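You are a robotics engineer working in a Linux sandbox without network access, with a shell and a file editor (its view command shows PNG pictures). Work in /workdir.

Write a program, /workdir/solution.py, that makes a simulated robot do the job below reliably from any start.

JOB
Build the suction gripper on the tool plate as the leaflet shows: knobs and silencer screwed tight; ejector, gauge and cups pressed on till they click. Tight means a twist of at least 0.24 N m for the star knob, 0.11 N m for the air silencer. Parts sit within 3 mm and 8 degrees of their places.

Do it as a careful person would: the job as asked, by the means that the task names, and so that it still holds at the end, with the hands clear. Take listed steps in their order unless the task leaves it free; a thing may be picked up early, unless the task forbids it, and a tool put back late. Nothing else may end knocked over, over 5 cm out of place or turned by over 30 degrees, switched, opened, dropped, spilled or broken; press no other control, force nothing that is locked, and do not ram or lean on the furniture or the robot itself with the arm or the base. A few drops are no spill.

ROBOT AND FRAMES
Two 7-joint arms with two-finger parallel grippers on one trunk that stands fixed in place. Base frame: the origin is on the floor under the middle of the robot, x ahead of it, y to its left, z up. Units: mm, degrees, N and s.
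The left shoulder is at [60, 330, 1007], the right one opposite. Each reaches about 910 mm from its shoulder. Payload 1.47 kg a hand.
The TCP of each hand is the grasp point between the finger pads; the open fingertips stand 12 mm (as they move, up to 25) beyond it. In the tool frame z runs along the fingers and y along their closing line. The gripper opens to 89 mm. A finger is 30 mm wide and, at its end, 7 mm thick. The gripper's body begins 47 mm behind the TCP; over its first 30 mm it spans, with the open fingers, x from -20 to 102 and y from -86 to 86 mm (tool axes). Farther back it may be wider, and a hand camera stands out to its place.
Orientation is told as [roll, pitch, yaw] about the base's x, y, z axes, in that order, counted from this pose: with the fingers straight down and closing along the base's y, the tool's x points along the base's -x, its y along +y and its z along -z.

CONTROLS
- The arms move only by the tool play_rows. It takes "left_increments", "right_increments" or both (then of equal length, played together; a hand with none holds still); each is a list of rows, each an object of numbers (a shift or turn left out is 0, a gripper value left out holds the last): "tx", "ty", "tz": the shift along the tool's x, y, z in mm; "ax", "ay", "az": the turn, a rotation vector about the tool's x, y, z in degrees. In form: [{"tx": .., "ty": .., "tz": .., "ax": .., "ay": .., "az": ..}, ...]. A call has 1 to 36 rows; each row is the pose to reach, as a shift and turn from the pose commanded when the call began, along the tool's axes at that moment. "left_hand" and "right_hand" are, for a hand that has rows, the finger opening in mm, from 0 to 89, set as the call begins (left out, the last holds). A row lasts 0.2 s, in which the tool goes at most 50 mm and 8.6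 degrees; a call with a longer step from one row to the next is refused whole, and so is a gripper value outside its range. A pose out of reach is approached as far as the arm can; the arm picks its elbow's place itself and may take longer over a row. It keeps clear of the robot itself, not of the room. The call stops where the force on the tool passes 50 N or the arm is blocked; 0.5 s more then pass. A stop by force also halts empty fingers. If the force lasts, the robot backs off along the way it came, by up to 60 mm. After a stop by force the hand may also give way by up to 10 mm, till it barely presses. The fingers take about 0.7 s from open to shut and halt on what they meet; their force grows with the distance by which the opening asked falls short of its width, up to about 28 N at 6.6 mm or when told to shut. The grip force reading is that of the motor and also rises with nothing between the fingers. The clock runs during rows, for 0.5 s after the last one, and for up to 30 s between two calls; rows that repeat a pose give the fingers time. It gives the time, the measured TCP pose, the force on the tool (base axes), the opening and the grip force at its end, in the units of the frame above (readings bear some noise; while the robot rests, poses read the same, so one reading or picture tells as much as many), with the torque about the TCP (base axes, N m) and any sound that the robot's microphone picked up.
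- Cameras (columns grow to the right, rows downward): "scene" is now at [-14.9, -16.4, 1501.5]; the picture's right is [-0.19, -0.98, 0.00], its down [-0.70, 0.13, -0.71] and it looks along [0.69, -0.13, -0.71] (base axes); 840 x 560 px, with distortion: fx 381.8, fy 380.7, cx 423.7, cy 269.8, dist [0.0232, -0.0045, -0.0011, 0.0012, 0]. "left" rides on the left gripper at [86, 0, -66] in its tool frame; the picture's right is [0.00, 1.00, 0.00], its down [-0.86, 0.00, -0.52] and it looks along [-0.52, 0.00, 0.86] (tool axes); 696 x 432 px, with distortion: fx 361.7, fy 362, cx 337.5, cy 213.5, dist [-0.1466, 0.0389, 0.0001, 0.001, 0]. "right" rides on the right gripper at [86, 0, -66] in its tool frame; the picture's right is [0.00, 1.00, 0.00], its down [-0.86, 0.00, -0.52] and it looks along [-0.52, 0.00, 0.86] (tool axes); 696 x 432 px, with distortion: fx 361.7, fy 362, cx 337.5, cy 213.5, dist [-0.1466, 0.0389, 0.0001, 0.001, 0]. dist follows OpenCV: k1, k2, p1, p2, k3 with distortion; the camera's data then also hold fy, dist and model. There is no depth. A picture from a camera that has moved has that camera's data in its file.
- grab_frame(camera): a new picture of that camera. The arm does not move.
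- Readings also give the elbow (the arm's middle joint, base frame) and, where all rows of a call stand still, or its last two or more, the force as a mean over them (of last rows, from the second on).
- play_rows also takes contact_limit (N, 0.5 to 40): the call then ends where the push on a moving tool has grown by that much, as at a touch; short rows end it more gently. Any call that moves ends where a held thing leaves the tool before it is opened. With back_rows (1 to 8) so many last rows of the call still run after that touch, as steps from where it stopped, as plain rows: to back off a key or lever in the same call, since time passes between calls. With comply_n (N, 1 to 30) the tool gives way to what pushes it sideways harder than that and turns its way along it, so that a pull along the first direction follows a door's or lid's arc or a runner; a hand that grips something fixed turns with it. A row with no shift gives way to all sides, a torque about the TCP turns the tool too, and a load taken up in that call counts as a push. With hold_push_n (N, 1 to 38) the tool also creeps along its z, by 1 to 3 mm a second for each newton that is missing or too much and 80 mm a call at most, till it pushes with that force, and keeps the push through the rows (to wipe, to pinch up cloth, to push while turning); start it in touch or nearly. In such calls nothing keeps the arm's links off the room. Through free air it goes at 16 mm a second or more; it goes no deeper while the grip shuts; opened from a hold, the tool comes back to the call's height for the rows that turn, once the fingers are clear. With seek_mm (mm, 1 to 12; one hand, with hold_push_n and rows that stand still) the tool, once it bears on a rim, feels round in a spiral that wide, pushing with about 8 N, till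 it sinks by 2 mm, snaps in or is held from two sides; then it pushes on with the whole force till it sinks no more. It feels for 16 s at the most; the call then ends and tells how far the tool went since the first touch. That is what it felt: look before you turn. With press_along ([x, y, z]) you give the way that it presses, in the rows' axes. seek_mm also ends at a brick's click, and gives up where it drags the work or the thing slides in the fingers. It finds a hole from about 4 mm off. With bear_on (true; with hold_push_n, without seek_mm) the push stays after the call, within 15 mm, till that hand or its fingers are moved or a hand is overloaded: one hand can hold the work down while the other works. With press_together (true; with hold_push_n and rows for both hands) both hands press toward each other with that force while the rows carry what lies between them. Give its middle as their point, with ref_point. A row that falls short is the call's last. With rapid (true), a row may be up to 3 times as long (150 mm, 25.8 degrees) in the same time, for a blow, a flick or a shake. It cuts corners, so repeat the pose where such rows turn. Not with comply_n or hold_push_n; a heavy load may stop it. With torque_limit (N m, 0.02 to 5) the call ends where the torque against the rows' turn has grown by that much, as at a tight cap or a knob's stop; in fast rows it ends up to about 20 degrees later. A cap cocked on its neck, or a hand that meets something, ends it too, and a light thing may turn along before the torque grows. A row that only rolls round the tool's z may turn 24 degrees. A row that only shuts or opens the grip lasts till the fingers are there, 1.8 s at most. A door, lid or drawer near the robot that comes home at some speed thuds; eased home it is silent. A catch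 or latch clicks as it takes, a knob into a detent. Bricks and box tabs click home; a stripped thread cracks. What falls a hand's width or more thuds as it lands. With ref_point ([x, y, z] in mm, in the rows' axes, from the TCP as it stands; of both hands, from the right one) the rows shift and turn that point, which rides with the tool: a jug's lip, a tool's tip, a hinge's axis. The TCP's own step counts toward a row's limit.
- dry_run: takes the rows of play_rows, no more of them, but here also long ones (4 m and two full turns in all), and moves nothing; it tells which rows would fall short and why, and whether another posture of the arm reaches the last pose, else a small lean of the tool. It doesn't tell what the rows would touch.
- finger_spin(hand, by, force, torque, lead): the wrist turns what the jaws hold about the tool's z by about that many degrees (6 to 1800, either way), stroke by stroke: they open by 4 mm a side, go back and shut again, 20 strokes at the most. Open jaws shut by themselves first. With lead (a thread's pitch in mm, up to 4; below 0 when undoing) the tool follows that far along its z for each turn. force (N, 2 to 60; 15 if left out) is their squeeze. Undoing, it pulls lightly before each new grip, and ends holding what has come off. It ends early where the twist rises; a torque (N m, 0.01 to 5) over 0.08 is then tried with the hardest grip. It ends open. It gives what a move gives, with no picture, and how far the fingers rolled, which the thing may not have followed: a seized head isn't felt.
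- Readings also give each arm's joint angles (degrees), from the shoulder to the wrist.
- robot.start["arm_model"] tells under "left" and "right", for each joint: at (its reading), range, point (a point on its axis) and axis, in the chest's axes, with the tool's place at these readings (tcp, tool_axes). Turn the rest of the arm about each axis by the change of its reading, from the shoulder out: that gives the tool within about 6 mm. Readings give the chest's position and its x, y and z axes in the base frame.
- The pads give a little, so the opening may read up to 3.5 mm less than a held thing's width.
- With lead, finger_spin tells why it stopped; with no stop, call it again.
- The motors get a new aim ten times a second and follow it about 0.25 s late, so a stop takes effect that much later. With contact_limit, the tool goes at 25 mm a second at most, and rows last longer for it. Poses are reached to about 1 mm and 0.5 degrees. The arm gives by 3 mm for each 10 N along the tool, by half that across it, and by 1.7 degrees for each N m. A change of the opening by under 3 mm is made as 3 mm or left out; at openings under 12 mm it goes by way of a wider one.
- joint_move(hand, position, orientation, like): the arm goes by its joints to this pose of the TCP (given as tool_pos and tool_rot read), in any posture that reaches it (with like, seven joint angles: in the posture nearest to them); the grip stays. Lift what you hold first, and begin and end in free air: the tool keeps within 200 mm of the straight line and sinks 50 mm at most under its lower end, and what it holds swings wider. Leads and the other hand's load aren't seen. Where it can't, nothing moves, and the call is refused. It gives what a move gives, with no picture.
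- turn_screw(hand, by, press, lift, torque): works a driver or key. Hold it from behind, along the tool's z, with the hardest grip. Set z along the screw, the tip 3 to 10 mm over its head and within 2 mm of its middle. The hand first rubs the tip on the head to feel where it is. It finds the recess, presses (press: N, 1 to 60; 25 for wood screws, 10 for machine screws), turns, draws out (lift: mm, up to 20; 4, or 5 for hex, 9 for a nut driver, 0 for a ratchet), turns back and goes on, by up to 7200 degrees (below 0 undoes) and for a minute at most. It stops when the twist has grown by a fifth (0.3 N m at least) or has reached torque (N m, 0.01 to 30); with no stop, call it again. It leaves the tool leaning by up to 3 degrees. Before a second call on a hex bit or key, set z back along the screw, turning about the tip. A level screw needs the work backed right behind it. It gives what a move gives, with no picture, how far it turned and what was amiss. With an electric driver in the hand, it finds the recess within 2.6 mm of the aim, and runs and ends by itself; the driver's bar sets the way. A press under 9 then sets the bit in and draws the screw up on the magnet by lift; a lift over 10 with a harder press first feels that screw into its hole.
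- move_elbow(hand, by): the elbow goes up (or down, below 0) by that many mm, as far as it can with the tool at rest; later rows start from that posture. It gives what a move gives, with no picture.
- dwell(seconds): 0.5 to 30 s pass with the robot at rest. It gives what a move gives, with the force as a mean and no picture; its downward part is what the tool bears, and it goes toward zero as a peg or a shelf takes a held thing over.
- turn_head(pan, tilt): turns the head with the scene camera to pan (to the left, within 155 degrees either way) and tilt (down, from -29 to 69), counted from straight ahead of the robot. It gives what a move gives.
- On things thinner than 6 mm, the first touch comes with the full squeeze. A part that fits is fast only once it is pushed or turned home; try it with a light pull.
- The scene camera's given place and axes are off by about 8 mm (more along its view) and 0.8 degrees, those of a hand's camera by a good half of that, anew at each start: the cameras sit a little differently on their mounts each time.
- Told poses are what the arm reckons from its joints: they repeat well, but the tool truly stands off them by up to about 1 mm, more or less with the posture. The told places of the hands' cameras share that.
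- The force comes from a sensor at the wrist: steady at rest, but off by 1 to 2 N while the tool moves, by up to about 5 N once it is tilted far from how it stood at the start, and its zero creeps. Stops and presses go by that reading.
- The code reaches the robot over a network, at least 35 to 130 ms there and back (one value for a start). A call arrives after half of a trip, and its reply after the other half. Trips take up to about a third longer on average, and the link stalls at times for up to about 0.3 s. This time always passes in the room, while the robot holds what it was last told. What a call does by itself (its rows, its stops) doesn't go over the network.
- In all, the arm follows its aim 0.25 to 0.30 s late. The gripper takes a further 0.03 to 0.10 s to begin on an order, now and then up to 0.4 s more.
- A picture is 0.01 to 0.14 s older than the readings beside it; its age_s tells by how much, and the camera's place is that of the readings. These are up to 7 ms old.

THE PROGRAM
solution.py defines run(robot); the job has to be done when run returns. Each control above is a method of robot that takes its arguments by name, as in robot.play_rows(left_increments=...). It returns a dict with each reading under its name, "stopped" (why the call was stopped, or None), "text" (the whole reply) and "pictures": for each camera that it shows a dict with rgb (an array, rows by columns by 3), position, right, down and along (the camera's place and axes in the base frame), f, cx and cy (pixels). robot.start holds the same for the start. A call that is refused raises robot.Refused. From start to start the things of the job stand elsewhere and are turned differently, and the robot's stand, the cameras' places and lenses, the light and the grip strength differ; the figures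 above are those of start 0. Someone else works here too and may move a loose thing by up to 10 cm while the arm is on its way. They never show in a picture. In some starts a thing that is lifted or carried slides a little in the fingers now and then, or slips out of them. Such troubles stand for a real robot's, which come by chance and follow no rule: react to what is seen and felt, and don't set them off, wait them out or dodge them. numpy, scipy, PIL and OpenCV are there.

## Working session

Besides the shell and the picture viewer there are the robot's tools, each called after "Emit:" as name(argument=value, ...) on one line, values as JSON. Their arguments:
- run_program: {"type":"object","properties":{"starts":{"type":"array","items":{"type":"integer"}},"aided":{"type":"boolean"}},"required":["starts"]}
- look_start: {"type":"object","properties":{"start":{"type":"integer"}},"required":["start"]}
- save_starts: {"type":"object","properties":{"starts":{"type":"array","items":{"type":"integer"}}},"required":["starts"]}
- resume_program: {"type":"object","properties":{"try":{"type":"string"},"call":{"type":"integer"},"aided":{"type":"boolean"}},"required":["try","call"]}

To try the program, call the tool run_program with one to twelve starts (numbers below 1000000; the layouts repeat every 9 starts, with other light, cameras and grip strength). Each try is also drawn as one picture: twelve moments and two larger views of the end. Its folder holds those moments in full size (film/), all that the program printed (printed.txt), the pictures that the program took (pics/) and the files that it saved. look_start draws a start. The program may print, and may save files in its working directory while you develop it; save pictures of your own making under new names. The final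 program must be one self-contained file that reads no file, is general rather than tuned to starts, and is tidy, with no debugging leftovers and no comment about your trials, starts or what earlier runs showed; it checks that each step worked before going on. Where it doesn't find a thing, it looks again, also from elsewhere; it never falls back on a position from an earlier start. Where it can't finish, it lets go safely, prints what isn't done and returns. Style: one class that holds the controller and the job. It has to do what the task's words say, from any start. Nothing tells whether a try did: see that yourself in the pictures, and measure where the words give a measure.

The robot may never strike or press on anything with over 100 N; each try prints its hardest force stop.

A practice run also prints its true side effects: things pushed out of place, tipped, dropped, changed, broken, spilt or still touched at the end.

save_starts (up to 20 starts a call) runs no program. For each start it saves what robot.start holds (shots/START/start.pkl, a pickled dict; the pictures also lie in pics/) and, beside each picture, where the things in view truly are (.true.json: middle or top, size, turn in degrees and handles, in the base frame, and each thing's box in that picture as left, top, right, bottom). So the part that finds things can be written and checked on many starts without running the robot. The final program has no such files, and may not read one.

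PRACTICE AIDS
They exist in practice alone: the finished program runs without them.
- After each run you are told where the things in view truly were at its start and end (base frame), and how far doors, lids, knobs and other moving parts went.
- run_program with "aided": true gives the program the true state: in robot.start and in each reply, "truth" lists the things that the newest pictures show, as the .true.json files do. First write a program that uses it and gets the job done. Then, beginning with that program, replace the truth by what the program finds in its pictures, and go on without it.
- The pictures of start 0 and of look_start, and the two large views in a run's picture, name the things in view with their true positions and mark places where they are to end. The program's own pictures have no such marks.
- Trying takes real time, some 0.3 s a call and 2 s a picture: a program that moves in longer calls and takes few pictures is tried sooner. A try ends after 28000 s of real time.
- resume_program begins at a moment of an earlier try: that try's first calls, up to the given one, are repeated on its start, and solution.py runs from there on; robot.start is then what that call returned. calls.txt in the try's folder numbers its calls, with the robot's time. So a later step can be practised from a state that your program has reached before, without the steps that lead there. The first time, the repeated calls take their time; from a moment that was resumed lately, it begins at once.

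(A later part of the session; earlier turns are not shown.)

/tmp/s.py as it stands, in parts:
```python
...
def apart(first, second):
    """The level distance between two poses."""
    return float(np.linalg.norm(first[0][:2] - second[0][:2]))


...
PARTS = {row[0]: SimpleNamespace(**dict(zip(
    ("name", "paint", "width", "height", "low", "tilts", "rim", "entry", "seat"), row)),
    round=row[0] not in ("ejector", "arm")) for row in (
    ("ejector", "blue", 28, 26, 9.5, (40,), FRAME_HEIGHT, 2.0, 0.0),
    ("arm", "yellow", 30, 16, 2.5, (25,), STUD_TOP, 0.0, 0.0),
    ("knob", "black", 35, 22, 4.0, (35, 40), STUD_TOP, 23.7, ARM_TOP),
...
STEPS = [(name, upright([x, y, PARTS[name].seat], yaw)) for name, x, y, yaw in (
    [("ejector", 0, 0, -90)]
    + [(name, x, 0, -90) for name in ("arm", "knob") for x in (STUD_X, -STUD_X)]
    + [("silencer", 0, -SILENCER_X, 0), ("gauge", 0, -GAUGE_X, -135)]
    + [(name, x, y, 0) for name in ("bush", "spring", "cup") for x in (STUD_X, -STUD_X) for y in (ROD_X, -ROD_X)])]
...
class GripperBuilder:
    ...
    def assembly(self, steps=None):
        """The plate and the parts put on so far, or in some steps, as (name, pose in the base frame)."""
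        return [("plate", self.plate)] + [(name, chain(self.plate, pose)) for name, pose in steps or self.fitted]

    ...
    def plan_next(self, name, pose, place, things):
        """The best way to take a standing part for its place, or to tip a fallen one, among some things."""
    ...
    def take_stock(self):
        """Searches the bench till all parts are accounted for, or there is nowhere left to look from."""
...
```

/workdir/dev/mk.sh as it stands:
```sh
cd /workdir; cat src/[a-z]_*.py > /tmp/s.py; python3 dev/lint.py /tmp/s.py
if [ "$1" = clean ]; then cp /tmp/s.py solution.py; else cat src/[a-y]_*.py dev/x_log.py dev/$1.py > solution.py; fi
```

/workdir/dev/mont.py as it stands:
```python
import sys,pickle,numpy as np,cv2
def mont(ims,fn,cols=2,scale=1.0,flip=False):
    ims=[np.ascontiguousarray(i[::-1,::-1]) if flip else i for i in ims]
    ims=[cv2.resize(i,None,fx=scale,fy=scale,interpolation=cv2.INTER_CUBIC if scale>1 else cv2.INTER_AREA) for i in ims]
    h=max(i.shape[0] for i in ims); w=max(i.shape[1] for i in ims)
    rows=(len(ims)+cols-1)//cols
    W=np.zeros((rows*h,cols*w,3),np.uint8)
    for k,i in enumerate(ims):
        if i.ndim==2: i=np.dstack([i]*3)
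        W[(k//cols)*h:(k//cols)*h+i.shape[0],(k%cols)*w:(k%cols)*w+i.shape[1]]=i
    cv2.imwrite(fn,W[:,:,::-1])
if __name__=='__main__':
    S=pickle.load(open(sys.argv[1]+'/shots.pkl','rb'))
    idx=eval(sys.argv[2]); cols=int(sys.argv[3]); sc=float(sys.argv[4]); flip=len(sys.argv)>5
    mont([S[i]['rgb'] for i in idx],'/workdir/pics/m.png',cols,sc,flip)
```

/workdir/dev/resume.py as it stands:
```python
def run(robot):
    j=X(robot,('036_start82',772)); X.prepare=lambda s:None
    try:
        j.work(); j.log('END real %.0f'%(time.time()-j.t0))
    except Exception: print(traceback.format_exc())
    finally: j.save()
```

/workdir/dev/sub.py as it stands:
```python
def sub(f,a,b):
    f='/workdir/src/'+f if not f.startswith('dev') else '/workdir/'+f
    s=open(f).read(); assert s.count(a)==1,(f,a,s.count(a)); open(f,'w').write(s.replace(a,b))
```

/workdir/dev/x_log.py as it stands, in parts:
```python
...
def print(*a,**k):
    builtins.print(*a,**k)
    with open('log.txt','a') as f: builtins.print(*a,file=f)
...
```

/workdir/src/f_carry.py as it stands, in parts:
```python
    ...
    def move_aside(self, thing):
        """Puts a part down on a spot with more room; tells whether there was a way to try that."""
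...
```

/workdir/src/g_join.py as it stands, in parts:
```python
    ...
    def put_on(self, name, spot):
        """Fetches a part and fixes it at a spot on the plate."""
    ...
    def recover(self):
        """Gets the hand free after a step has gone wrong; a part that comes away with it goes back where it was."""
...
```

```bash
cd /workdir; cat src/f_carry.py src/g_join.py src/z_run.py
```

```text
    # ---------------------------------------------------------------- taking and bringing

    def fetch(self, name, place):
        """Finds a part of one kind and picks it up, after standing it up or moving it clear if need be."""
        for attempt in range(14):
            if not any(thing.name == name for thing in self.loose):
                self.written_off.pop(name, None)
            self.take_stock()
            plans = {thing: self.plan(thing, place) for thing in self.loose if thing.name == name}
            urgency = 0.06 if name == "arm" else 0.0    # an arm near the plate is hard to get at once the other is on
            thing = max(filter(plans.get, plans), default=None, key=lambda each: (
                not self.doubted(each), plans[each].merit - urgency * apart(each.pose, self.plate)))
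            if attempt < 5 and (thing is None or plans[thing].room < 1) and any(map(self.unblock, plans)):
                continue
            if thing is None:
                if all(map(self.doubted, plans)):
                    break
                self.misses += [(name, each.pose) for each in plans]
            elif self.handle(thing, plans[thing], lambda: self.plan(thing, place)):
                return
        raise Impasse(f"no {name} was found that could be picked up")

    def make_room(self):
        """Moves away the parts that would be hard to get at once the arms are on."""
        self.take_stock()
        for thing in [thing for thing in self.loose if PARTS[thing.name].round and apart(thing.pose, self.plate) < 220]:
            last = max(index for index, (name, _) in enumerate(STEPS) if name == thing.name)
            *things, (_, place) = self.assembly(STEPS[:last + 1])
            later = self.plan_next(thing.name, thing.pose, place, things)
            if thing in self.loose and not (later and later.room >= 3):
                self.move_aside(thing)

    def unblock(self, thing):
        """Moves away a loose part that keeps the hand from another one; tells whether there was one to move."""
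        plan = self.plan_lifting(thing, self.assembly())
        stops = [shifted(plan.tool, back * plan.way) for back in (0, 30, 60)] if plan and plan.room > -6 else []
        return any(self.move_aside(other) for other in self.loose if other is not thing and any(
            self.clearance(stop, plan.width + PLAY, cloud([(other.name, other.pose)])) < 3 for stop in stops))

    def move_aside(self, thing):
        """Puts a part down on a spot with more room; tells whether there was a way to try that."""
        place = chain(self.plate, dict(STEPS)[thing.name])
        plan = self.plan_shift(thing, place)
        if not plan or plan.room <= 0:
            return False
        self.handle(thing, plan, lambda: self.plan_shift(thing, place))
        self.take_stock()
        return True

    def handle(self, thing, plan, replan):
        """Has a close look at a part and carries out the plan for it; tells whether it is now held."""
        self.use(plan.hand)
        try:
            self.travel(shifted(plan.tool, 60 * plan.way + 25 * UP), gap=89, land=False)
            self.notice(self.look())
            fresh = replan() if thing in self.loose else None
            if fresh is None or fresh.hand != self.hand:
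                self.misses += [(thing.name, thing.pose)] * (fresh is None)
                return False
            plan = fresh
            goal = self.plan_clearing(thing, plan) if plan.purpose == "shift" else thing.pose
            held = goal is not None and self.pick_up(thing, plan)
        except OutOfReach:
            held = False
        if not held:
            self.balked.append(plan.tool)
            self.misses += [(thing.name, thing.pose)] * (thing not in self.loose)
            self.tumbled.add(thing.name)
            return False
        if plan.purpose == "tip":
            tool = chain(inverse(plan.poses[0]), self.here)
            self.go(*[shifted(chain(pose, tool), 3 * UP) for pose in plan.poses], rest=0)
            self.put_down(UP)
            return False
        if plan.purpose == "take":
            self.check_load(self.look())
        if plan.way[2] < 1:
            self.go(shifted(self.here, 60 * plan.way))
        if plan.purpose == "shift":
            self.set_down(goal, UP)
        return plan.purpose == "take"

    def pick_up(self, thing, plan):
        """Approaches a part, looking again on the way, and takes hold of it; tells whether that worked."""
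        name, expected = thing.name, thing.pose
        above = shifted(plan.tool, 60 * plan.way)
        grip = chain(inverse(plan.poses[0]), plan.tool)
        self.travel(above, gap=plan.width + PLAY, sequel=[chain(pose, grip) for pose in plan.poses])
        self.settle(shifted(plan.tool, 45 * plan.way))
        self.notice(self.look())
        middle = middle_of(name, expected)
        shift = middle_of(name, thing.pose) - middle
        if thing in self.loose and np.linalg.norm(shift) < 4 and standing(thing.pose) == standing(expected):
            angle = 0 if PARTS[name].round and plumb(expected) else wrap(yaw_of(thing.pose) - yaw_of(expected))
            plan.poses = [shifted(about(pose, middle, angle), shift) for pose in plan.poses]
            self.go(shifted(about(self.here, middle, angle), shift))
            exact = plan.purpose == "take"
            if self.grasp(name, thing.pose if exact else plan.poses[0], plan.width, plan.way, exact):
                self.forget(thing)
                return True
        self.go(above)
        return False

    def grasp(self, name, pose, width, way, exact):
        """Goes in from 45 mm away and shuts the fingers on a part; backs off if it isn't there."""
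        start = self.here
        if self.feel(-45 * way, limit=6, step=6):
            self.go(shifted(self.here, 1.5 * way))
        if np.linalg.norm(self.here[0] - start[0]) > (41 if exact else 36):
            self.set_gap(0)
            if (width - SQUASH.get(name, 0) - 3.5 if exact else 0.3 * width) < self.gap() < width + 2.5:
                if exact and name == "cup":
                    pose = upright(pose[0], heading_of(self.here))
                grip = chain(inverse(self.tool()), pose)
                grip = (grip[0] * (1, 0, 1), grip[1]) if exact else grip
                self.load = SimpleNamespace(name=name, grip=grip, gap=self.gap(), home=pose, way=way, bias=None)
                return True
            self.set_gap(width + PLAY)
        self.go(start)
        return False

    def check_load(self, view):
        """Measures how the part lies in the fingers; a large one also shows whether it has slid down."""
        load, part = self.load, PARTS[self.load.name]
        if self.gap() < load.gap - 4:
            raise self.slipped()
        model, pose, blind = MODELS[part.name], chain(view.tool, load.grip), self.blind(view)
        if part.name == "cup":
            model = [(rings((24, 39.5)) * (1, min(1, (self.gap() + 3.6) / 48), 1), "black", "body")]
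        swing = 3 if part.name == "knob" else 0 if part.round else 1
        if part.width >= 28:
            fit = max((self.fit(view, model, shifted(pose, -drop * UP), (2, 2, 4, 0, 0, swing), blind, 5)
                       for drop in range(0, min(part.height, 21), 5)), key=lambda fit: fit.closeness)
            sag = (pose[0] - fit.pose[0])[2]
            if load.bias is None:
                load.bias = np.clip(sag, -1.5, 1.5)
            elif fit.support > 0.6 and sag - load.bias > 1.8:
                pose = shifted(fit.pose, load.bias * UP)
        fit = self.fit(view, model, pose, (2, 2, 0, 0, 0, swing), blind, 5)
        load.grip = chain(inverse(view.tool), fit.pose if fit.support > 0.6 else pose)
        if fit.support < 0.25:
            raise Trouble(f"the {part.name} has shifted in the fingers")
        return fit

    def bring(self, place):
        """Carries the held part to just over its place; returns that place as seen from there."""
        part, grip = PARTS[self.load.name], self.load.grip
        rim = (part.rim - part.seat) * UP
        place = self.plan_place(part.name, grip, place)
        tool = chain(place, inverse(grip))
        stroke = [about(tool, place[0], -STROKE)] if part.name in THREADS else []
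        self.travel(shifted(tool, rim + (MARGIN + SAG) * UP), sequel=[tool] + stroke)
        view = self.look()
        self.check_load(view)
        place = self.measure(view, place)
        tool = shifted(chain(place, inverse(self.load.grip)), rim + (4 if part.width >= 28 else 8) * UP)
        if self.feel(tool[0] - self.here[0], limit=6, step=5):
            raise Trouble(f"the {part.name} has slid down in the fingers")
        self.settle(tool)
        return place

    def let_go(self, way=UP):
        """Opens the fingers a little and draws back."""
        self.clue = chain(self.tool(), self.load.grip)[0] if self.load else self.clue
        self.set_gap(min(self.gap() + SQUASH.get(self.load and self.load.name, 0) + PLAY + 1, 89))
        self.load = None
        self.go(shifted(self.here, 50 * way))

    def put_down(self, way, depth=20.0):
        """Lowers the held part till it rests on something, and lets go of it."""
        for reach in (depth, 10) if self.load else ():
            self.feel(-reach * UP, limit=5)
        self.let_go(way)

    def set_down(self, pose, way):
        tool = chain(pose, inverse(self.load.grip))
        over = shifted(tool, (MARGIN + SAG) * UP)
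        self.travel(shifted(over, 60 * (way[2] < 1) * way), sequel=[tool])
        self.go(over)
        self.put_down(way, MARGIN + SAG + 10)

    # ---------------------------------------------------------------- joining

    def rise(self, place, grips):
        """How high the load stands over its place; grips tells its pose in each hand that holds it."""
        return float(np.mean([chain(self.tool(hand), grip)[0][2] for hand, grip in grips.items()]) - place[0][2])

    def lower(self, part, place, grips):
        """Lowers the load till it touches or is a little past its place; returns how high it then stands."""
        shift = -(self.rise(place, grips) + 3) * UP
        step, limit = (0.6, 4.5) if part.name == "silencer" else (3, 6)    # a knock can spring the ejector under it
        self.play({hand: self.line(self.aim[hand], shifted(self.aim[hand], shift), step) for hand in grips},
                  contact_limit=limit)
        return self.rise(place, grips)

    def engage(self, part, place, grips):
        """Lowers the load, trying again a little aside where it lands on a rim.

        It has found its way when it sinks past the rim, or is guided to the same point from two sides.
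        """
        starts, landings, depth = dict(self.aim), [], part.rim - part.entry
        for offset in SEARCH:
            if landings:
                rise = max(5 + self.tool()[0][2] - starts[self.hand][0][2], 0)
                poses = {hand: shifted(starts[hand], offset + rise * UP) for hand in grips}
                self.play({hand: [at_height(self.aim[hand], pose[0][2]), pose, pose] for hand, pose in poses.items()})
            sunk = part.rim - part.seat - self.lower(part, place, grips)
            guided = depth < 6 and any(apart(self.tool(), old) < 0.8 for old in landings)
            if guided or sunk > min(2, 0.45 * depth):
                return
            landings.append(self.tool())
        raise Trouble(f"the {part.name} did not find its way in")

    def slide_home(self, part, place, grips):
        """Lowers a loose-fitting load all the way, wiggling it under a light push wherever it catches."""
        rise = self.rise(place, grips)
        for attempt in range(1, 7):
            if rise < 1.8:
                return
            starts, moves = dict(self.aim), []
            for phase in np.linspace(0, 6 * np.pi, 31):
                radius, rock = 0.5 + phase * (0.04 + 0.01 * attempt), 0.4 * (attempt - 1)
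                swing = 0 if part.round else 0.5 + 0.25 * attempt
                rotation = turn([rock * np.sin(2 * phase / 3), rock * np.sin(phase / 3), swing * np.sin(phase / 3)])
                shift = radius * np.cos(phase), radius * np.sin(phase), -5
                moves.append((place[0] - rotation @ place[0] + shift, rotation))
            self.play({hand: [chain(move, start) for move in moves] + [shifted(start, -5 * UP)] * 2
                       for hand, start in starts.items()})
            before, rise = rise, self.rise(place, grips)
            if before - rise < 1.5:
                self.play({hand: [start] * 2 for hand, start in starts.items()})
                if rise < 8:    # it is home, having slid down in the fingers
                    return
            else:
                rise = self.lower(part, place, grips)
        raise Trouble(f"the {part.name} did not slide home")

    def push(self, force, zero):
        """One step toward pushing straight down with a force, and with none sideways."""
        error = self.force() - zero - force * UP
        self.go(shifted(self.here, np.clip(error * (0.15, 0.15, 0.7), -4, 4)), rest=2)
        return self.force()[2] - zero[2]

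    def press_home(self, part, place, grips, zero):
        """Presses harder and harder till the load clicks; with no click it has to be home and bear a light pull."""
        force = 5.0
        for _ in range(20):
            if self.clicked or force > 30 or self.rise(place, grips) < -6:
                break
            force = self.push(force + 5, zero)
        for _ in range(10):
            if np.linalg.norm(self.force() - zero) < 2.5:
                break
            self.push(0, zero)
        if not (self.rise(place, grips) < 8 if self.clicked else self.rise(place, grips) < 2 and self.feel(10 * UP)):
            raise Trouble(f"the {part.name} did not click home")

    def screw_home(self, part, place, unloaded):
        """Turns the held part on its stud, stroke by stroke, till it is tight.

        The twist that the sensor reads drifts as the hand turns; an empty stroke measures by how much.
        """
        thread, tilt = THREADS[part.name], self.tilts_for(self.hand, part.name, place)[0]
        place = at_height(chain(self.tool(), self.load.grip), place[0][2])
        axis, start = place[0], self.grip_pose(part.name, place, self.first_heading(place), tilt)

        def arc(pose, first, last, rows=10):
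            return [about(pose, axis, angle) for angle in np.linspace(first, last, rows + 1)[1:]]

        def idle_twist(goal):
            """Swings the open fingers round the part; returns the twist that the sensor then reads."""
            angle = wrap(heading_of(self.here) - heading_of(start))
            swing = self.line(self.here, about(start, axis, angle)) + arc(start, angle, goal)
            self.play({self.hand: [self.here] * 2 + swing}, part.width + 10)
            return self.twist(axis)

        for _ in range(3):
            self.push(5, unloaded)
            if self.play({self.hand: arc(self.here, 0, -STROKE / 3, 4)}, torque_limit=2 * thread.snug):
                break
        self.load, self.clue, slow, firm = None, axis, 0, 0
        angles = np.linspace(-STROKE, 0, 6)
        drift = np.poly1d(np.polyfit(angles, [idle_twist(angle) for angle in angles], 2) * (1, 1, 0))
        for _ in range(thread.strokes + 15):
            self.strokes += 1
            zero = idle_twist(0)
            self.set_gap(0)
            if self.gap() < part.width - 4:
                raise Trouble(f"the {part.name} is no longer on its stud")
            if not slow:
                rows = 30 if self.strokes >= thread.strokes - 1 else 10
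                if self.play({self.hand: arc(start, 0, -STROKE, rows)}, torque_limit=thread.snug):
                    slow, firm = 2, 0
                continue
            slow -= 1
            for angle in np.arange(thread.step, STROKE, thread.step):
                self.go(about(start, axis, -angle))
                firm += self.twist(axis) - zero - drift(-angle) >= thread.firm
                if firm >= 4:
                    if self.strokes < 0.7 * thread.strokes:
                        raise Trouble(f"the {part.name} jammed before it was home")
                    return
        raise Trouble(f"the {part.name} did not come tight")

    def regain(self, part, place):
        """Takes hold of a part that was last known at its place; returns that place, or None if it isn't there."""
        if self.clue is None or np.linalg.norm((self.clue - place[0])[:2]) > 40 or not self.missing()[part.name]:
            return None
        self.use("left" if self.tilts_for("left", part.name, place) and place[0][1] > self.plate[0][1] - 60
                 else "right")
        tilt = self.tilts_for(self.hand, part.name, place)[0]
        grip = chain(inverse(self.grip_pose(part.name, place, 0 if part.round else yaw_of(place), tilt)), place)
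        place = self.plan_place(part.name, grip, place)
        pose = shifted(place, (part.entry - part.seat) * UP)
        self.travel(shifted(chain(pose, inverse(grip)), 45 * UP), gap=part.width + PLAY + 4)
        if not self.grasp(part.name, pose, part.width, UP, True):
            return None
        self.load.home = None
        return place

    def put_on(self, name, spot):
        """Fetches a part and fixes it at a spot on the plate."""
        part, self.sounds = PARTS[name], []
        place = self.regain(part, chain(self.plate, spot))
        zero = self.force()
        if place is None:
            self.fetch(name, chain(self.plate, spot))
            place = self.bring(chain(self.plate, spot))
            zero, self.sounds, self.strokes = self.force(), [], 0
            self.engage(part, place, {self.hand: self.load.grip})
        if name in THREADS:
            self.screw_home(part, place, zero)
        elif part.entry > part.seat:
            self.press_home(part, place, {self.hand: self.load.grip}, zero)
        else:
            self.slide_home(part, place, {self.hand: self.load.grip})
        self.fitted.append((name, spot))
        self.let_go()

    def pass_over(self, start, goal):
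        """Takes the arm by its rods with both hands, lifts it and sets it on a set of pins."""
        grips = {}
        try:
            for hand, side in SIDE.items():
                self.hand = hand
                arm = chain(self.plate, start)
                rod = max((chain(arm, upright([x, 0, 30])) for x in (-ROD_X, ROD_X)), key=lambda rod: side * rod[0][1])
                rotation = lean(-25 * side, 30)
                offset = -turn(-25 * side * UP) @ [4, 0, 0] - rotation @ [-15, 0, fingertip(8)]
                self.travel((rod[0] + offset + 55 * UP, rotation), gap=30)
                self.settle((self.measure(self.look(), rod)[0] + offset, rotation))
                grips[hand] = chain(inverse(self.tool()), arm)
            self.play({hand: [self.aim[hand]] * 2 for hand in SIDE}, 0)
            for pose in (at_height(start, 47), at_height(goal, 47), at_height(goal, STUD_TOP + 6)):
                ends = {hand: chain(chain(self.plates[hand], pose), inverse(grips[hand])) for hand in SIDE}
                if min(self.gap(hand) for hand in SIDE) < 4 or self.play(
                        {hand: self.line(self.aim[hand], end, 12) + [end] * 2 for hand, end in ends.items()}):
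                    raise Trouble("the arm was not held by both hands")
            self.engage(PARTS["arm"], chain(self.plate, goal), grips)
            self.fitted[-1] = ("arm", goal)
            self.slide_home(PARTS["arm"], chain(self.plate, goal), grips)
        finally:
            self.play({hand: [self.aim[hand]] * 2 for hand in SIDE}, 30)
            self.play({hand: self.line(self.aim[hand], shifted(self.aim[hand], 90 * UP)) for hand in SIDE})
            self.use("left")

    def put_arm(self, spot):
        """One hand puts an arm on the near pins; both hands take it on to the far ones, or seat it if it hangs."""
        if len(self.fitted) == self.done:
            self.make_room()
            self.put_on("arm", STEPS[2][1])
        for _ in range(3):
            pose = self.locate_arm()
            if pose is spot:
                return
            self.pass_over(pose, spot)
        raise Trouble("the arm is not seated")

    # ---------------------------------------------------------------- the job

    def prepare(self):
        """Measures the plate with both cameras, which then agree on its height, and looks over the bench."""
        sightings, misfits = {}, {}
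        for self.hand in SIDE:
            self.swing_to_rest()
        for hand in ("left", "right"):
            self.use(hand)
            sightings[hand], misfits[hand] = self.find_plate()
        height = np.average([self.plates[hand][0][2] for hand in SIDE], weights=[misfits[hand] ** -2 for hand in SIDE])
        for hand in ("right", "left"):
            self.use(hand)
            self.calibrate(sightings[hand], height)
            for lookout in NEAR_LOOKOUTS:
                self.survey(lookout)

    def recover(self):
        """Gets the hand free after a step has gone wrong; a part that comes away with it goes back where it was."""
        if self.load and self.load.home and not self.feel(15 * UP, limit=8):
            try:
                self.set_down(self.load.home, self.load.way)
            except Trouble as trouble:
                print(f"Trouble: {trouble}.")
                self.put_down(UP, self.here[0][2] - self.bench)
        else:
            self.let_go()

    def do_step(self, name, spot):
        for attempt in range(6):
            try:
                if attempt:
                    self.recover()
                if len(self.fitted) == self.done or name == "arm":
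                    self.put_arm(spot) if name == "arm" else self.put_on(name, spot)
                return
            except Trouble as trouble:
                print(f"Trouble: {trouble}.")
                self.tumbled.add(name)
        raise Impasse(f"the {name} could not be put on")

    def build(self):
        for name, spot in STEPS[self.done:]:
            self.do_step(name, spot)
            self.done += 1

    def work(self):
        """Does the job, or as much of it as can be done, and leaves both hands clear."""
        try:
            self.prepare()
            self.build()
            print("The suction gripper is built.")
        except (Impasse, Trouble) as trouble:
            left = Counter(name for name, _ in STEPS[self.done:])
            print(f"Stopped: {trouble}. Not put on:", ", ".join(f"{count} x {name}" for name, count in left.items()))
        try:
            if self.done < len(STEPS):
                self.recover()
            self.park()
        except Trouble as trouble:
            print(f"The hand is not back at rest: {trouble}.")


def run(robot):
    GripperBuilder(robot).work()
```

```bash
cd /workdir; sed -n 110,138p runs/038_start87/calls.txt | cut -c1-260; cat dev/v.py; cat dev/x_log.py | head -120
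```

```text
110 151.5 s play_rows
111 152.5 s play_rows
112 152.6 s grab_frame
113 155.1 s play_rows
114 157.6 s play_rows
115 159.0 s play_rows
116 159.1 s grab_frame
117 159.3 s dry_run
118 163.6 s play_rows
119 163.6 s grab_frame
120 165.3 s play_rows
121 166.3 s play_rows
122 167.3 s play_rows
123 168.4 s play_rows
124 169.4 s play_rows
125 172.8 s play_rows
126 174.0 s play_rows
127 175.3 s play_rows
128 175.5 s dry_run
129 179.3 s play_rows
130 179.4 s grab_frame
131 179.8 s dry_run
132 182.9 s play_rows
133 183.0 s grab_frame
134 184.7 s play_rows
135 185.7 s play_rows
136 186.7 s play_rows
137 187.7 s play_rows
138 187.9 s dry_run
"""python3 dev/v.py RUN 'idx list' cols scale [crop]"""
import sys,pickle,cv2,numpy as np; sys.path.insert(0,'/workdir/dev')
from mont import mont
S=pickle.load(open('/workdir/runs/'+sys.argv[1]+'/shots.pkl','rb'))
ims=[]
for i in eval(sys.argv[2]):
    im=cv2.imdecode(S[i]['jpg'],1)[:,:,::-1].copy()
    if len(sys.argv)>5: im=im[170:432,190:490].copy()
    im=(255*(im/255.)**0.75).astype(np.uint8)
    cv2.putText(im,str(i),(3,16),0,0.55,(255,0,255),2); ims.append(im)
mont(ims,'/workdir/pics/m.png',int(sys.argv[3]),float(sys.argv[4]))

import pickle,os,time,traceback,builtins,copy,sys
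def print(*a,**k):
    builtins.print(*a,**k)
    with open('log.txt','a') as f: builtins.print(*a,file=f)
np.set_printoptions(precision=1,suppress=True,linewidth=200)
class Thing(SimpleNamespace):
    def __init__(s,name=None,pose=None): s.name=name; s.pose=pose
    __eq__=object.__eq__; __hash__=object.__hash__
class Proxy:
    def __init__(s,r): s.r=r; s.n=0; s.start=r.start; s.Refused=r.Refused; s.last={}; s.hist=[]
    def __getattr__(s,k):
        f=getattr(s.r,k)
        def g(**kw):
            s.n+=1; r=f(**kw)
            if k!='dry_run': s.last=r
            if k!='grab_frame': s.hist.append((s.n,k,kw,{a:b for a,b in r.items() if a not in('pictures','truth')}))
            return r
        return g
def fp(p): return '(%.1f %.1f %.1f y%.0f t%.0f)'%(*p[0],yaw_of(p),tilt_of(p))
class X(GripperBuilder):
    shots=[]; VERB=1; CP={}
    def __init__(self,robot,resume=None):
        if resume: robot.start.setdefault('arm_model',{})
        super().__init__(Proxy(robot)); self.t0=time.time()
        if resume:
            d=pickle.load(open('/workdir/runs/'+resume[0]+'/cp.pkl','rb'))[resume[1]]; d=pickle.loads(d); self.robot.n=d.pop('n'); self.__dict__.update(d); self.t0=time.time()
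            self.loose=[Thing(*t) for t in self.loose]
            self.fitted=[next((s for s in STEPS if s[0]==n and np.allclose(s[1][0],p[0])),(n,p)) for n,p in self.fitted]
    def log(self,*a):
        line=' '.join(str(x) for x in ('%4d %5.0f'%(self.robot.n,self.state['t']),)+a)
        with open('log.txt','a') as f: f.write(line+'\n')
    def cp(self,tag):
        d={k:v for k,v in self.__dict__.items() if k not in('robot',)}; d['n']=self.robot.n; d['loose']=self.stock()
        d['state']={k:v for k,v in self.state.items() if k!='pictures'}
        self.CP[self.robot.n]=pickle.dumps(d); self.log('== cp',tag,'real %.0f cpu %.0f'%(time.time()-self.t0,time.process_time()))
    def truth(self,name=None):
        T=self.robot.last.get('truth') or []
        if isinstance(T,dict): T=T.get('things',T)
        return [t for t in T if name is None or name in t['name']]
    def look(self):
        v=super().look(); shot=self.robot.last['pictures'][self.hand]
        rec={k:x for k,x in shot.items() if k!='rgb'}
        rec.update(jpg=cv2.imencode('.jpg',shot['rgb'][:,:,::-1],[1,95,cv2.IMWRITE_JPEG_SAMPLING_FACTOR,cv2.IMWRITE_JPEG_SAMPLING_FACTOR_444])[1],cam=self.hand,tool=v.tool,gap=v.gap,mount=dict(self.mount),n=self.robot.n,plates=dict(self.plates),load=copy.deepcopy(self.load),fitted=list(self.fitted),loose=self.stock(),tumbled=set(self.tumbled),truth=self.truth(),by=sys._getframe(1).f_code.co_name)
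        v.idx=len(self.shots); self.shots.append(rec); return v
    def save(self):
        pickle.dump(self.shots,open('shots.pkl','wb')); pickle.dump(self.CP,open('cp.pkl','wb')); pickle.dump(self.robot.hist,open('hist.pkl','wb'))
    def play(self,paths,gap=None,**o):
        try: r=super().play(paths,gap,**o)
        finally:
            extra=[x[:160] for x in self.state['text'].split('\n') if not x.startswith(('t:','left_','right_','chest','head','left joints','right joints')) and 'as much as was asked' not in x and 'torque grew' not in x and x.strip() and 'truth' not in x[:8] and 'stops so far' not in x]
            if extra: self.log('   !',extra,self.tool()[0],'by',sys._getframe(2).f_code.co_name,sys._getframe(3).f_code.co_name)
        return r
    def easiest_route(self,goal,gap,sequel):
        t=time.process_time(); self.nst=0; n=self.robot.n; r=super().easiest_route(goal,gap,sequel)
        self.pred=([None]+list(self.postures(r[1]+self.through(r[1][-1],[g for g in sequel[:1] if g is goal]))))[-1] if r[1] else None
        if self.nst>1 or r[0]>2 or self.robot.n>n+1: self.log('   route: tried',self.nst,'dry',self.robot.n-n,'strain %.1f'%r[0],'%.1fs'%(time.process_time()-t),np.round(self.state[self.hand+'_joint angles']).astype(int),'->',None if self.pred is None else self.pred.round().astype(int),'L'*bool(self.load))
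        return r
    def strain(self,*a): self.nst+=1; return super().strain(*a)
    def travel(self,*a,**k):
        super().travel(*a,**k); q=np.array(self.state[self.hand+'_joint angles'])
        if self.pred is not None and np.abs(q-self.pred).max()>30: self.log('   MISPREDICTED',self.pred.round().astype(int),q.round().astype(int))
    def swing_to_rest(self):
        a=np.round(self.state[self.hand+'_joint angles']).astype(int); p=self.here[0]
        try: return super().swing_to_rest()
        finally: self.log('   SWING',self.hand,a,np.round(self.state[self.hand+'_joint angles']).astype(int),p,self.tool()[0],self.state['stopped'],'by',sys._getframe(3).f_code.co_name)
    def feel(self,shift,limit=4.0,step=3.0):
        a=self.here; r=super().feel(shift,limit,step)
        if r: self.log('     felt after %.1f of %.1f'%(np.linalg.norm(self.tool()[0]-a[0]),np.linalg.norm(shift)),'F',self.force())
        return r
    def lower(self,part,place,grips):
        r=super().lower(part,place,grips)
        self.log('     lower',*[chain(self.tool(h),g)[0]-place[0] for h,g in grips.items()],'F',self.force(),'gap',self.gap()); return r
    def slide_home(self,part,place,grips):
        n=self.robot.n
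        try: return super().slide_home(part,place,grips)
        finally:
            if self.robot.n>n: self.log('     SLID calls',self.robot.n-n,'rise %.1f'%self.rise(place,grips))
    def calibrate(self,s,h=None):
        r=super().calibrate(s,h); self.log('cal',self.hand,len(s),'%.2f'%r,fp(self.plate)); return r
    def notice(self,view):
        old={id(t):(t,t.pose) for t in self.loose}; t0=time.process_time(); r=super().notice(view); new={id(t):t for t in self.loose}
        f=lambda s,t,p:'%s%s%s%s'%(s,t.name,middle_of(t.name,p).round().astype(int)[:2+int(p[0][2]>780)],'' if standing(p) else 't%.0f'%tilt_of(p))
        ch=[f('+',t,t.pose) for k,t in new.items() if k not in old]+[f('-',t,p) for k,(t,p) in old.items() if k not in new]
        dt=time.process_time()-t0
        if ch or dt>3: self.log('  notice #%d %.1fs'%(view.idx,dt),*ch,'missing',dict(self.missing()) if self.done or len(self.plates)>1 else '')
        return r
    def pick_up(self,thing,plan):
        self.log('  pick' if plan.purpose=='take' else '  '+plan.purpose.upper(),thing.name,fp(thing.pose),plan.hand,'hd %.0f tilt %.0f room %.1f'%(wrap(heading_of(plan.tool)),np.degrees(np.arctan2(plan.tool[1][2,0],-plan.tool[1][2,2])),plan.room),'slant'*int(plan.way[2]<.99),'#%d'%(len(self.shots)-1))
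        r=super().pick_up(thing,plan)
        if not r: self.log('  PICK FAILED',self.state['stopped'],self.gap())
        return r
    def grasp(self,*a):
        r=super().grasp(*a)
        if not r or not a[-1]: self.log('   grasp',r,'gap',self.gap())
        return r
    def set_down(self,pose,way):
        self.log('   set down',fp(pose)); return super().set_down(pose,way)
    def check_load(self,view):
        L=self.load; g=chain(view.tool,L.grip); r=super().check_load(view); q=chain(view.tool,L.grip)
        T=[t for t in self.truth(L.name) if np.linalg.norm(np.array(t['centre'][:2])-q[0][:2])<25]
        tr=''.join(' true %s tilt %s'%(np.array(t['centre'])-q[0]-UP*(37.5 if L.name=='arm' else PARTS[L.name].height/2),t['tilt']) for t in T)
        self.log('   load #%d'%view.idx,q[0]-g[0],'bias %.1f sup %.2f/%d gap %.1f'%(L.bias or 0,r.support,r.seen,self.gap()),tr); return r
    def measure(self,view,place):
        r=super().measure(view,place); self.log('   measure #%d'%view.idx,r[0]-place[0],'%.1f'%wrap(yaw_of(r)-yaw_of(place)),'FAILED'*(r is place),'hd %.0f'%wrap(heading_of(view.tool))); return r
    def locate_arm(self):
        r=super().locate_arm(); self.log('   arm at',fp(r),'#%d'%(len(self.shots)-1),self.lf); return r
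    def fit(self,view,model,guess,*a,**k):
        r=super().fit(view,model,guess,*a,**k)
        if sys._getframe(2).f_code.co_name=='locate_arm' or sys._getframe(1).f_code.co_name=='locate_arm':
            if getattr(self,'lfi',None)!=view.idx or r.closeness>self.lfc: self.lfi=view.idx; self.lfc=r.closeness; self.lf=fp(chain(inverse(self.plate),r.pose))+' %.2f'%r.support
        return r
    def press_home(self,part,place,grips,zero):
        self.fs=[]; self.pg=(place,grips)
        try: return super().press_home(part,place,grips,zero)
        finally: self.log('   press',' '.join(self.fs),'rise %.1f'%self.rise(place,grips))
    def push(self,force,zero):
        r=super().push(force,zero)
        if force: self.fs.append('%.0f/%.1f'%(r,self.rise(*self.pg)))
        return r
```

```bash
cd /workdir; python3 dev/v.py 038_start87 "[18,20,21,22,96,97]" 2 0.95; python3 - <<'E'
import pickle,numpy as np
np.set_printoptions(precision=1,suppress=True,linewidth=200)
H=pickle.load(open('/workdir/runs/038_start87/hist.pkl','rb'))
for n,k,kw,r in H:
    if 84<n<102:
        print(n,k,round(r['t'],1) if 't' in r else '',r.get('right_tool_pos'),r.get('right_tool_rot'),r.get('right_ft_force'),r.get('right_finger_gap'),r.get('stopped'),{a:(len(b) if isinstance(b,list) else b) for a,b in kw.items()})
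E
```

```text
85 dry_run  None None None None None {'left_increments': 15}
86 play_rows 122.7 [559.4, -349.6, 1010.3] [0.2, 30.8, -179.9] [-0.7, 0.3, -0.4] 88.7 None {'left_increments': 18}
87 dry_run  None None None None None {'right_increments': 9}
88 play_rows 126.0 [710.4, -148.9, 859.9] [0.1, 29.7, -150.0] [-0.9, 0.1, 0.0] 88.7 None {'right_increments': 13, 'right_hand': 89.0}
90 dry_run  None None None None None {'right_increments': 4}
91 play_rows 128.8 [710.9, -148.8, 834.8] [0.1, 29.7, -150.0] [-0.7, 0.3, 0.1] 54.0 None {'right_increments': 6, 'right_hand': 54.0}
92 play_rows 129.8 [710.6, -148.7, 820.4] [0.1, 29.7, -150.0] [-0.9, -0.1, 0.0] 54.0 None {'right_increments': 2}
93 play_rows 130.8 [711.4, -148.6, 819.9] [0.1, 29.7, -150.1] [-0.7, 0.5, 0.0] 54.0 None {'right_increments': 2}
94 play_rows 131.8 [711.7, -148.3, 820.3] [-0.1, 30.3, -150.2] [-0.8, 0.2, -0.1] 54.0 None {'right_increments': 2}
95 play_rows 132.8 [711.7, -148.4, 820.4] [-0.1, 30.3, -149.7] [-0.9, 0.0, -0.1] 54.0 None {'right_increments': 2}
97 play_rows 134.1 [710.6, -148.7, 834.3] [0.1, 29.6, -150.1] [-0.8, 0.2, -0.2] 54.0 None {'right_increments': 2}
98 dry_run  None None None None None {'right_increments': 4}
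99 play_rows 136.4 [668.4, -153.6, 921.5] [0.1, 32.8, -164.2] [-1.2, 0.2, -0.1] 88.7 None {'right_increments': 8, 'right_hand': 89.0}
101 dry_run  None None None None None {'right_increments': 9}
```

View /workdir/pics/m.png

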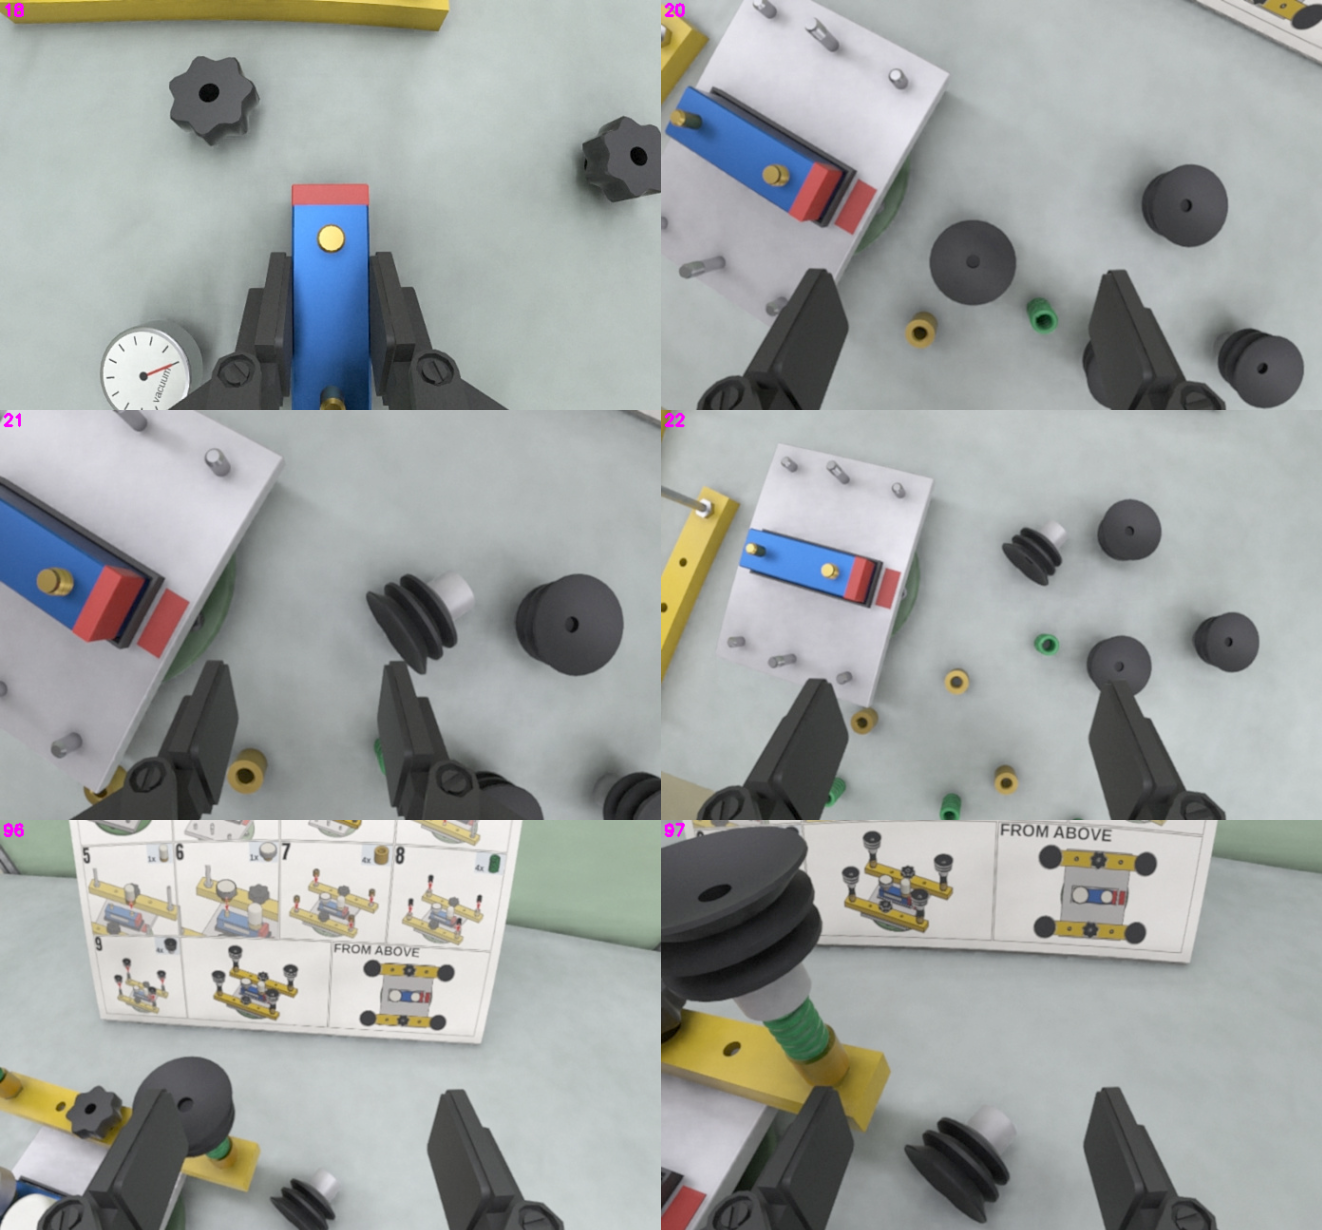

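```bash
cd /workdir; cp -r src src_v6; cd dev; cat > /tmp/e.py <<'E'
from sub import sub
sub('f_carry.py','''    def make_room(self):
        """Moves away the parts that would be hard to get at once the arms are on."""
        self.take_stock()
        for thing in [thing for thing in self.loose if PARTS[thing.name].round and apart(thing.pose, self.plate) < 220]:
            last = max(index for index, (name, _) in enumerate(STEPS) if name == thing.name)
            *things, (_, place) = self.assembly(STEPS[:last + 1])
            later = self.plan_next(thing.name, thing.pose, place, things)
            if thing in self.loose and not (later and later.room >= 3):
                self.move_aside(thing)
''','''    def hemmed_in(self, thing):
        """Whether the assembly will have grown too near to a small part by the time that it is wanted."""
        if not PARTS[thing.name].round or apart(thing.pose, self.plate) > 220:
            return False
        last = max(index for index, (name, _) in enumerate(STEPS) if name == thing.name)
        *things, (_, place) = self.assembly(STEPS[:last + 1])
        later = self.plan_next(thing.name, thing.pose, place, things)
        return not later or later.room < 3

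    def make_room(self):
        """Moves away the parts that would be hard to get at later, save those that have twice been tried for."""
        self.take_stock()
        for _ in range(6):
            if not any(sum(apart(tool, thing.pose) < 40 for tool in self.balked) < 2 and self.hemmed_in(thing)
                       and self.move_aside(thing) for thing in self.loose):
                return
''')
sub('g_join.py','''            self.make_room()
            self.put_on("arm", STEPS[2][1])''','''            self.put_on("arm", STEPS[2][1])''')
sub('g_join.py','''        for attempt in range(6):
            try:
                if attempt:
                    self.recover()
                if len''','''        begun = False
        for attempt in range(8):
            try:
                if attempt:
                    self.recover()
                if not begun:
                    self.make_room()
                    begun = True
                if len''')
E
PYTHONPATH=. python3 /tmp/e.py; cd ..; cat dev/t59.py; cat dev/res.sh; cat dev/full.py; sed -n 120,200p dev/x_log.py
```

```text
from off import *
from multiprocessing import Pool
S=shots('036_start82'); s=S[90]
def one(a):
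    name,x,y=a
    j,v=at(s); j.plates={h:upright([710,-20,785]) for h in SIDE}
    k=max(i for i,(n,_) in enumerate(STEPS) if n==name); j.fitted=list(STEPS[:k]); j.hand='right'
    t=Thing(name,upright([x,y,740])); j.loose=[t]
    if j.part_clearance(name,t.pose,cloud(j.assembly()))<1 or np.hypot(x-710,y+20)<70: return '  '
    p=j.plan(t,chain(j.plate,STEPS[k][1]))
    return ' #' if p is None else ' -' if p.room<-2 else ' o' if p.room<1 else ' s' if p.purpose=='shift' else ' .'
if __name__=='__main__':
  with Pool(2) as P:
    for name in sys.argv[1:]:
        ys=range(-50,-183,-12) if name in('bush','spring','cup') else range(10,143,12)
        print(name,list(ys)[0],'..',list(ys)[-1])
        for x in range(848,600,-16): print(x,''.join(P.map(one,[(name,x,y) for y in ys])))
# usage: res.sh RUN call  -> builds a solution that resumes there
cd /workdir
cat > dev/resume.py <<F
def run(robot):
    j=X(robot,('$1',$2)); j.prepare=lambda:None
    try:
        j.work(); j.log('END real %.0f'%(time.time()-j.t0))
    except Exception: print(traceback.format_exc())
    finally: j.save()
F
sed -i 's/; j.prepare=lambda:None/; X.prepare=lambda s:None/' dev/resume.py
sh dev/mk.sh resume; grep -E "^ *$2 .*== cp" runs/$1/log.txt
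def run(robot):
    j=X(robot)
    try:
        j.work(); j.log('END real %.0f cpu %.0f'%(time.time()-j.t0,time.process_time()))
    except Exception: print(traceback.format_exc())
    finally: j.save()
        return r
    def twist(self,p):
        r=super().twist(p); self.tw.append('%.2f'%r); return r
    def screw_home(self,part,place,z):
        self.tw=[]; self.fs=[]; self.pg=(place,{self.hand:self.load.grip})
        try: return super().screw_home(part,place,z)
        finally: self.log('   screw',self.strokes,' '.join(self.tw[:6]),'|',' '.join(self.tw[-10:]))
    def regain(self,part,place):
        n=self.robot.n; r=super().regain(part,place)
        if self.robot.n>n: self.log('   REGAIN',r is not None)
        return r
    def do_step(self,name,spot):
        self.cp(self.done); self.log('STEP',self.done,name,spot[0]); return super().do_step(name,spot)
```

```bash
cd /workdir; sh dev/mk.sh full; nproc; cd dev; time python3 t59.py cup spring bush knob silencer gauge
```

```text
unused globals ['PIN_TOP', '_', 'lobe', 'skeleton']
2
cup -50 .. -182
848  # # # # # # # # - s s s
832  # # # # # # # - o s s s
816            # # - o s s s
800            # - - o s s .
784            # o s s s s .
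768            - s s s s s .
752            - o s s s . .
736            - o s s . . .
720            o s s s . . .
704            - s s s . . .
688            - - o . . . .
672            - - s . . . .
656            - - s . . . .
640            - s s . . . .
624            o s s . . . .
608            . . . . . . .
spring -50 .. -182
848  # # # # # # # s . . . .
832  # # # # # # o s s . . .
816  # # # # # # o s s . . .
800  # # # # - - o s . . . .
784  # # # # - o s s . . . .
768    # # # - o s . . . . .
752        - o s s . . . . .
736          o s . . . . . .
720          o s . . . . . .
704          o . . . . . . .
688          o s s . . . . .
672        # - o s s . . . .
656      - - - o s s . . . .
640  - - - - o s s s . . . .
624  - - o s - o s . . . . .
608  . . . . . . . . . . . .
bush -50 .. -182
848  # # # # # # - s s . . .
832  # # # # # # o s s . . .
816  # # # # # # o s s . . .
800  # # # # - - o s . . . .
784  # # # - o s s s . . . .
768      # # o s s s . . . .
752        - o s s . . . . .
736          o s . . . . . .
720          o s . . . . . .
704          o . . . . . . .
688          o s s . . . . .
672        # o o s . . . . .
656      - - - o s s . . . .
640  - - - - o o s s . . . .
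624  - o s s s s s . . . . .
608  . . . . . . . . . . . .
knob 10 .. 142
848  # # # # # # - s s s . .
832  # # # # # # - s s s s .
816  # # # # # # - o s s . .
800  # # # # - o o s s s . .
784    # # # - s s s s . . .
768        # - s s s . . . .
752          o s s . . . . .
736          - o s . . . . .
720            s s . . . . .
704            s s s s . . .
688          - o s s s . . .
672          - o s s s . . .
656        # o o s s s . . .
640    - - - s s s s s . . .
624  - o o o s s s s . . . .
608  o o s s s s . . . . . .
silencer 10 .. 142
848  # # # # # # # o . . . .
832  # # # # # # - o . . . .
816  # # # # # # - s s . . .
800          - - o s s . . .
784            o s s . . . .
768            s s . . . . .
752            s s . . . . .
736            . . . . . . .
720            . . . . . . .
704            . . . . . . .
688            o . . . . . .
672            o s s . . . .
656            o s s . . . .
640  - -       o s . . . . .
624            s . . . . . .
608  . . . . . . . . . . . .
gauge 10 .. 142
848  # # # # # # # o s s s s
832  # # # # # # - s s s s s
816  # # # # # # - s s s s s
800  # # # # - o o s s s s s
784    # # # o s s s s s s s
768        # - s s s s s s s
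752          - s s s s s s s
736          - s s s s s s s
720            s s s s s s s
704            s s s s s s s
688          - o s s s s s s
672          - o s s s s s s
656        - o o s s s s s s
640    - - - s s s s s s s s
624  o o o o s s s s s s s s
608  s s s s s s s s s s s s
real	3m18.030s
user	5m17.608s
sys	0m3.889s
```

```bash
cd /workdir; sh dev/res.sh 038_start87 157
```

```text
unused globals ['PIN_TOP', '_', 'lobe', 'skeleton']
 157   218 == cp 2 real 236 cpu 18
```

Emit:
resume_program(try="038_start87", call=157)

```text
start 87: the program ran to its end; ended at 1722 s after 880 calls; force stops 0; side effects: none; picture: runs/039_start87/film.png
truly, at the start (base frame, mm): cup arm middle [638.0, 132.0, 778.0], turned -10.0 degrees; guide bush middle [599.0, -76.0, 748.0], turned 63.0 degrees; coil spring middle [531.0, -65.0, 753.0], turned 50.0 degrees; guide bush middle [653.0, -142.0, 748.0], turned 79.0 degrees; coil spring middle [549.0, -166.0, 753.0], turned 88.0 degrees; cup arm middle [731.0, 219.0, 778.0], turned 1.0 degrees; guide bush middle [584.0, -204.0, 748.0], turned 116.0 degrees; coil spring middle [702.0, -203.0, 753.0], turned 84.0 degrees; guide bush middle [539.0, -372.0, 748.0], turned 72.0 degrees; coil spring middle [555.0, -278.0, 753.0], turned 118.0 degrees; star knob middle [533.0, 296.0, 751.0], turned 118.0 degrees; suction cup middle [715.0, -147.0, 760.0], turned 103.0 degrees; suction cup middle [701.0, -258.0, 760.0], turned 90.0 degrees; star knob middle [716.0, 285.0, 751.0], turned 77.0 degrees; suction cup middle [804.0, -239.0, 760.0], turned 107.0 degrees; suction cup middle [743.0, -343.0, 760.0], turned 70.0 degrees
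truly, at the end (base frame, mm): cup arm middle [780.0, -20.0, 823.0], turned -90.0 degrees; guide bush middle [641.0, 77.0, 814.0], turned 93.0 degrees; coil spring middle [781.0, 77.0, 835.0], turned 49.0 degrees; guide bush middle [640.0, -117.0, 814.0], turned -1.0 degrees; coil spring middle [780.0, -117.0, 835.0], turned 89.0 degrees; cup arm middle [640.0, -20.0, 823.0], turned -90.0 degrees; guide bush middle [780.0, -117.0, 814.0], turned 106.0 degrees; coil spring middle [640.0, -116.0, 835.0], turned 114.0 degrees; guide bush middle [781.0, 77.0, 814.0], turned 111.0 degrees; coil spring middle [641.0, 78.0, 835.0], turned 137.0 degrees; star knob middle [640.0, -20.0, 812.0], turned 100.0 degrees; suction cup middle [775.0, -177.0, 762.0], turned 66.0 degrees; suction cup middle [780.0, 77.0, 868.0], turned 110.0 degrees; star knob middle [780.0, -20.0, 812.0], turned 53.0 degrees; suction cup middle [640.0, 77.0, 868.0], turned 126.0 degrees; suction cup middle [784.0, -115.0, 874.0], turned 87.0 degrees
Stopped: no cup was found that could be picked up. Not put on: 1 x cup
```

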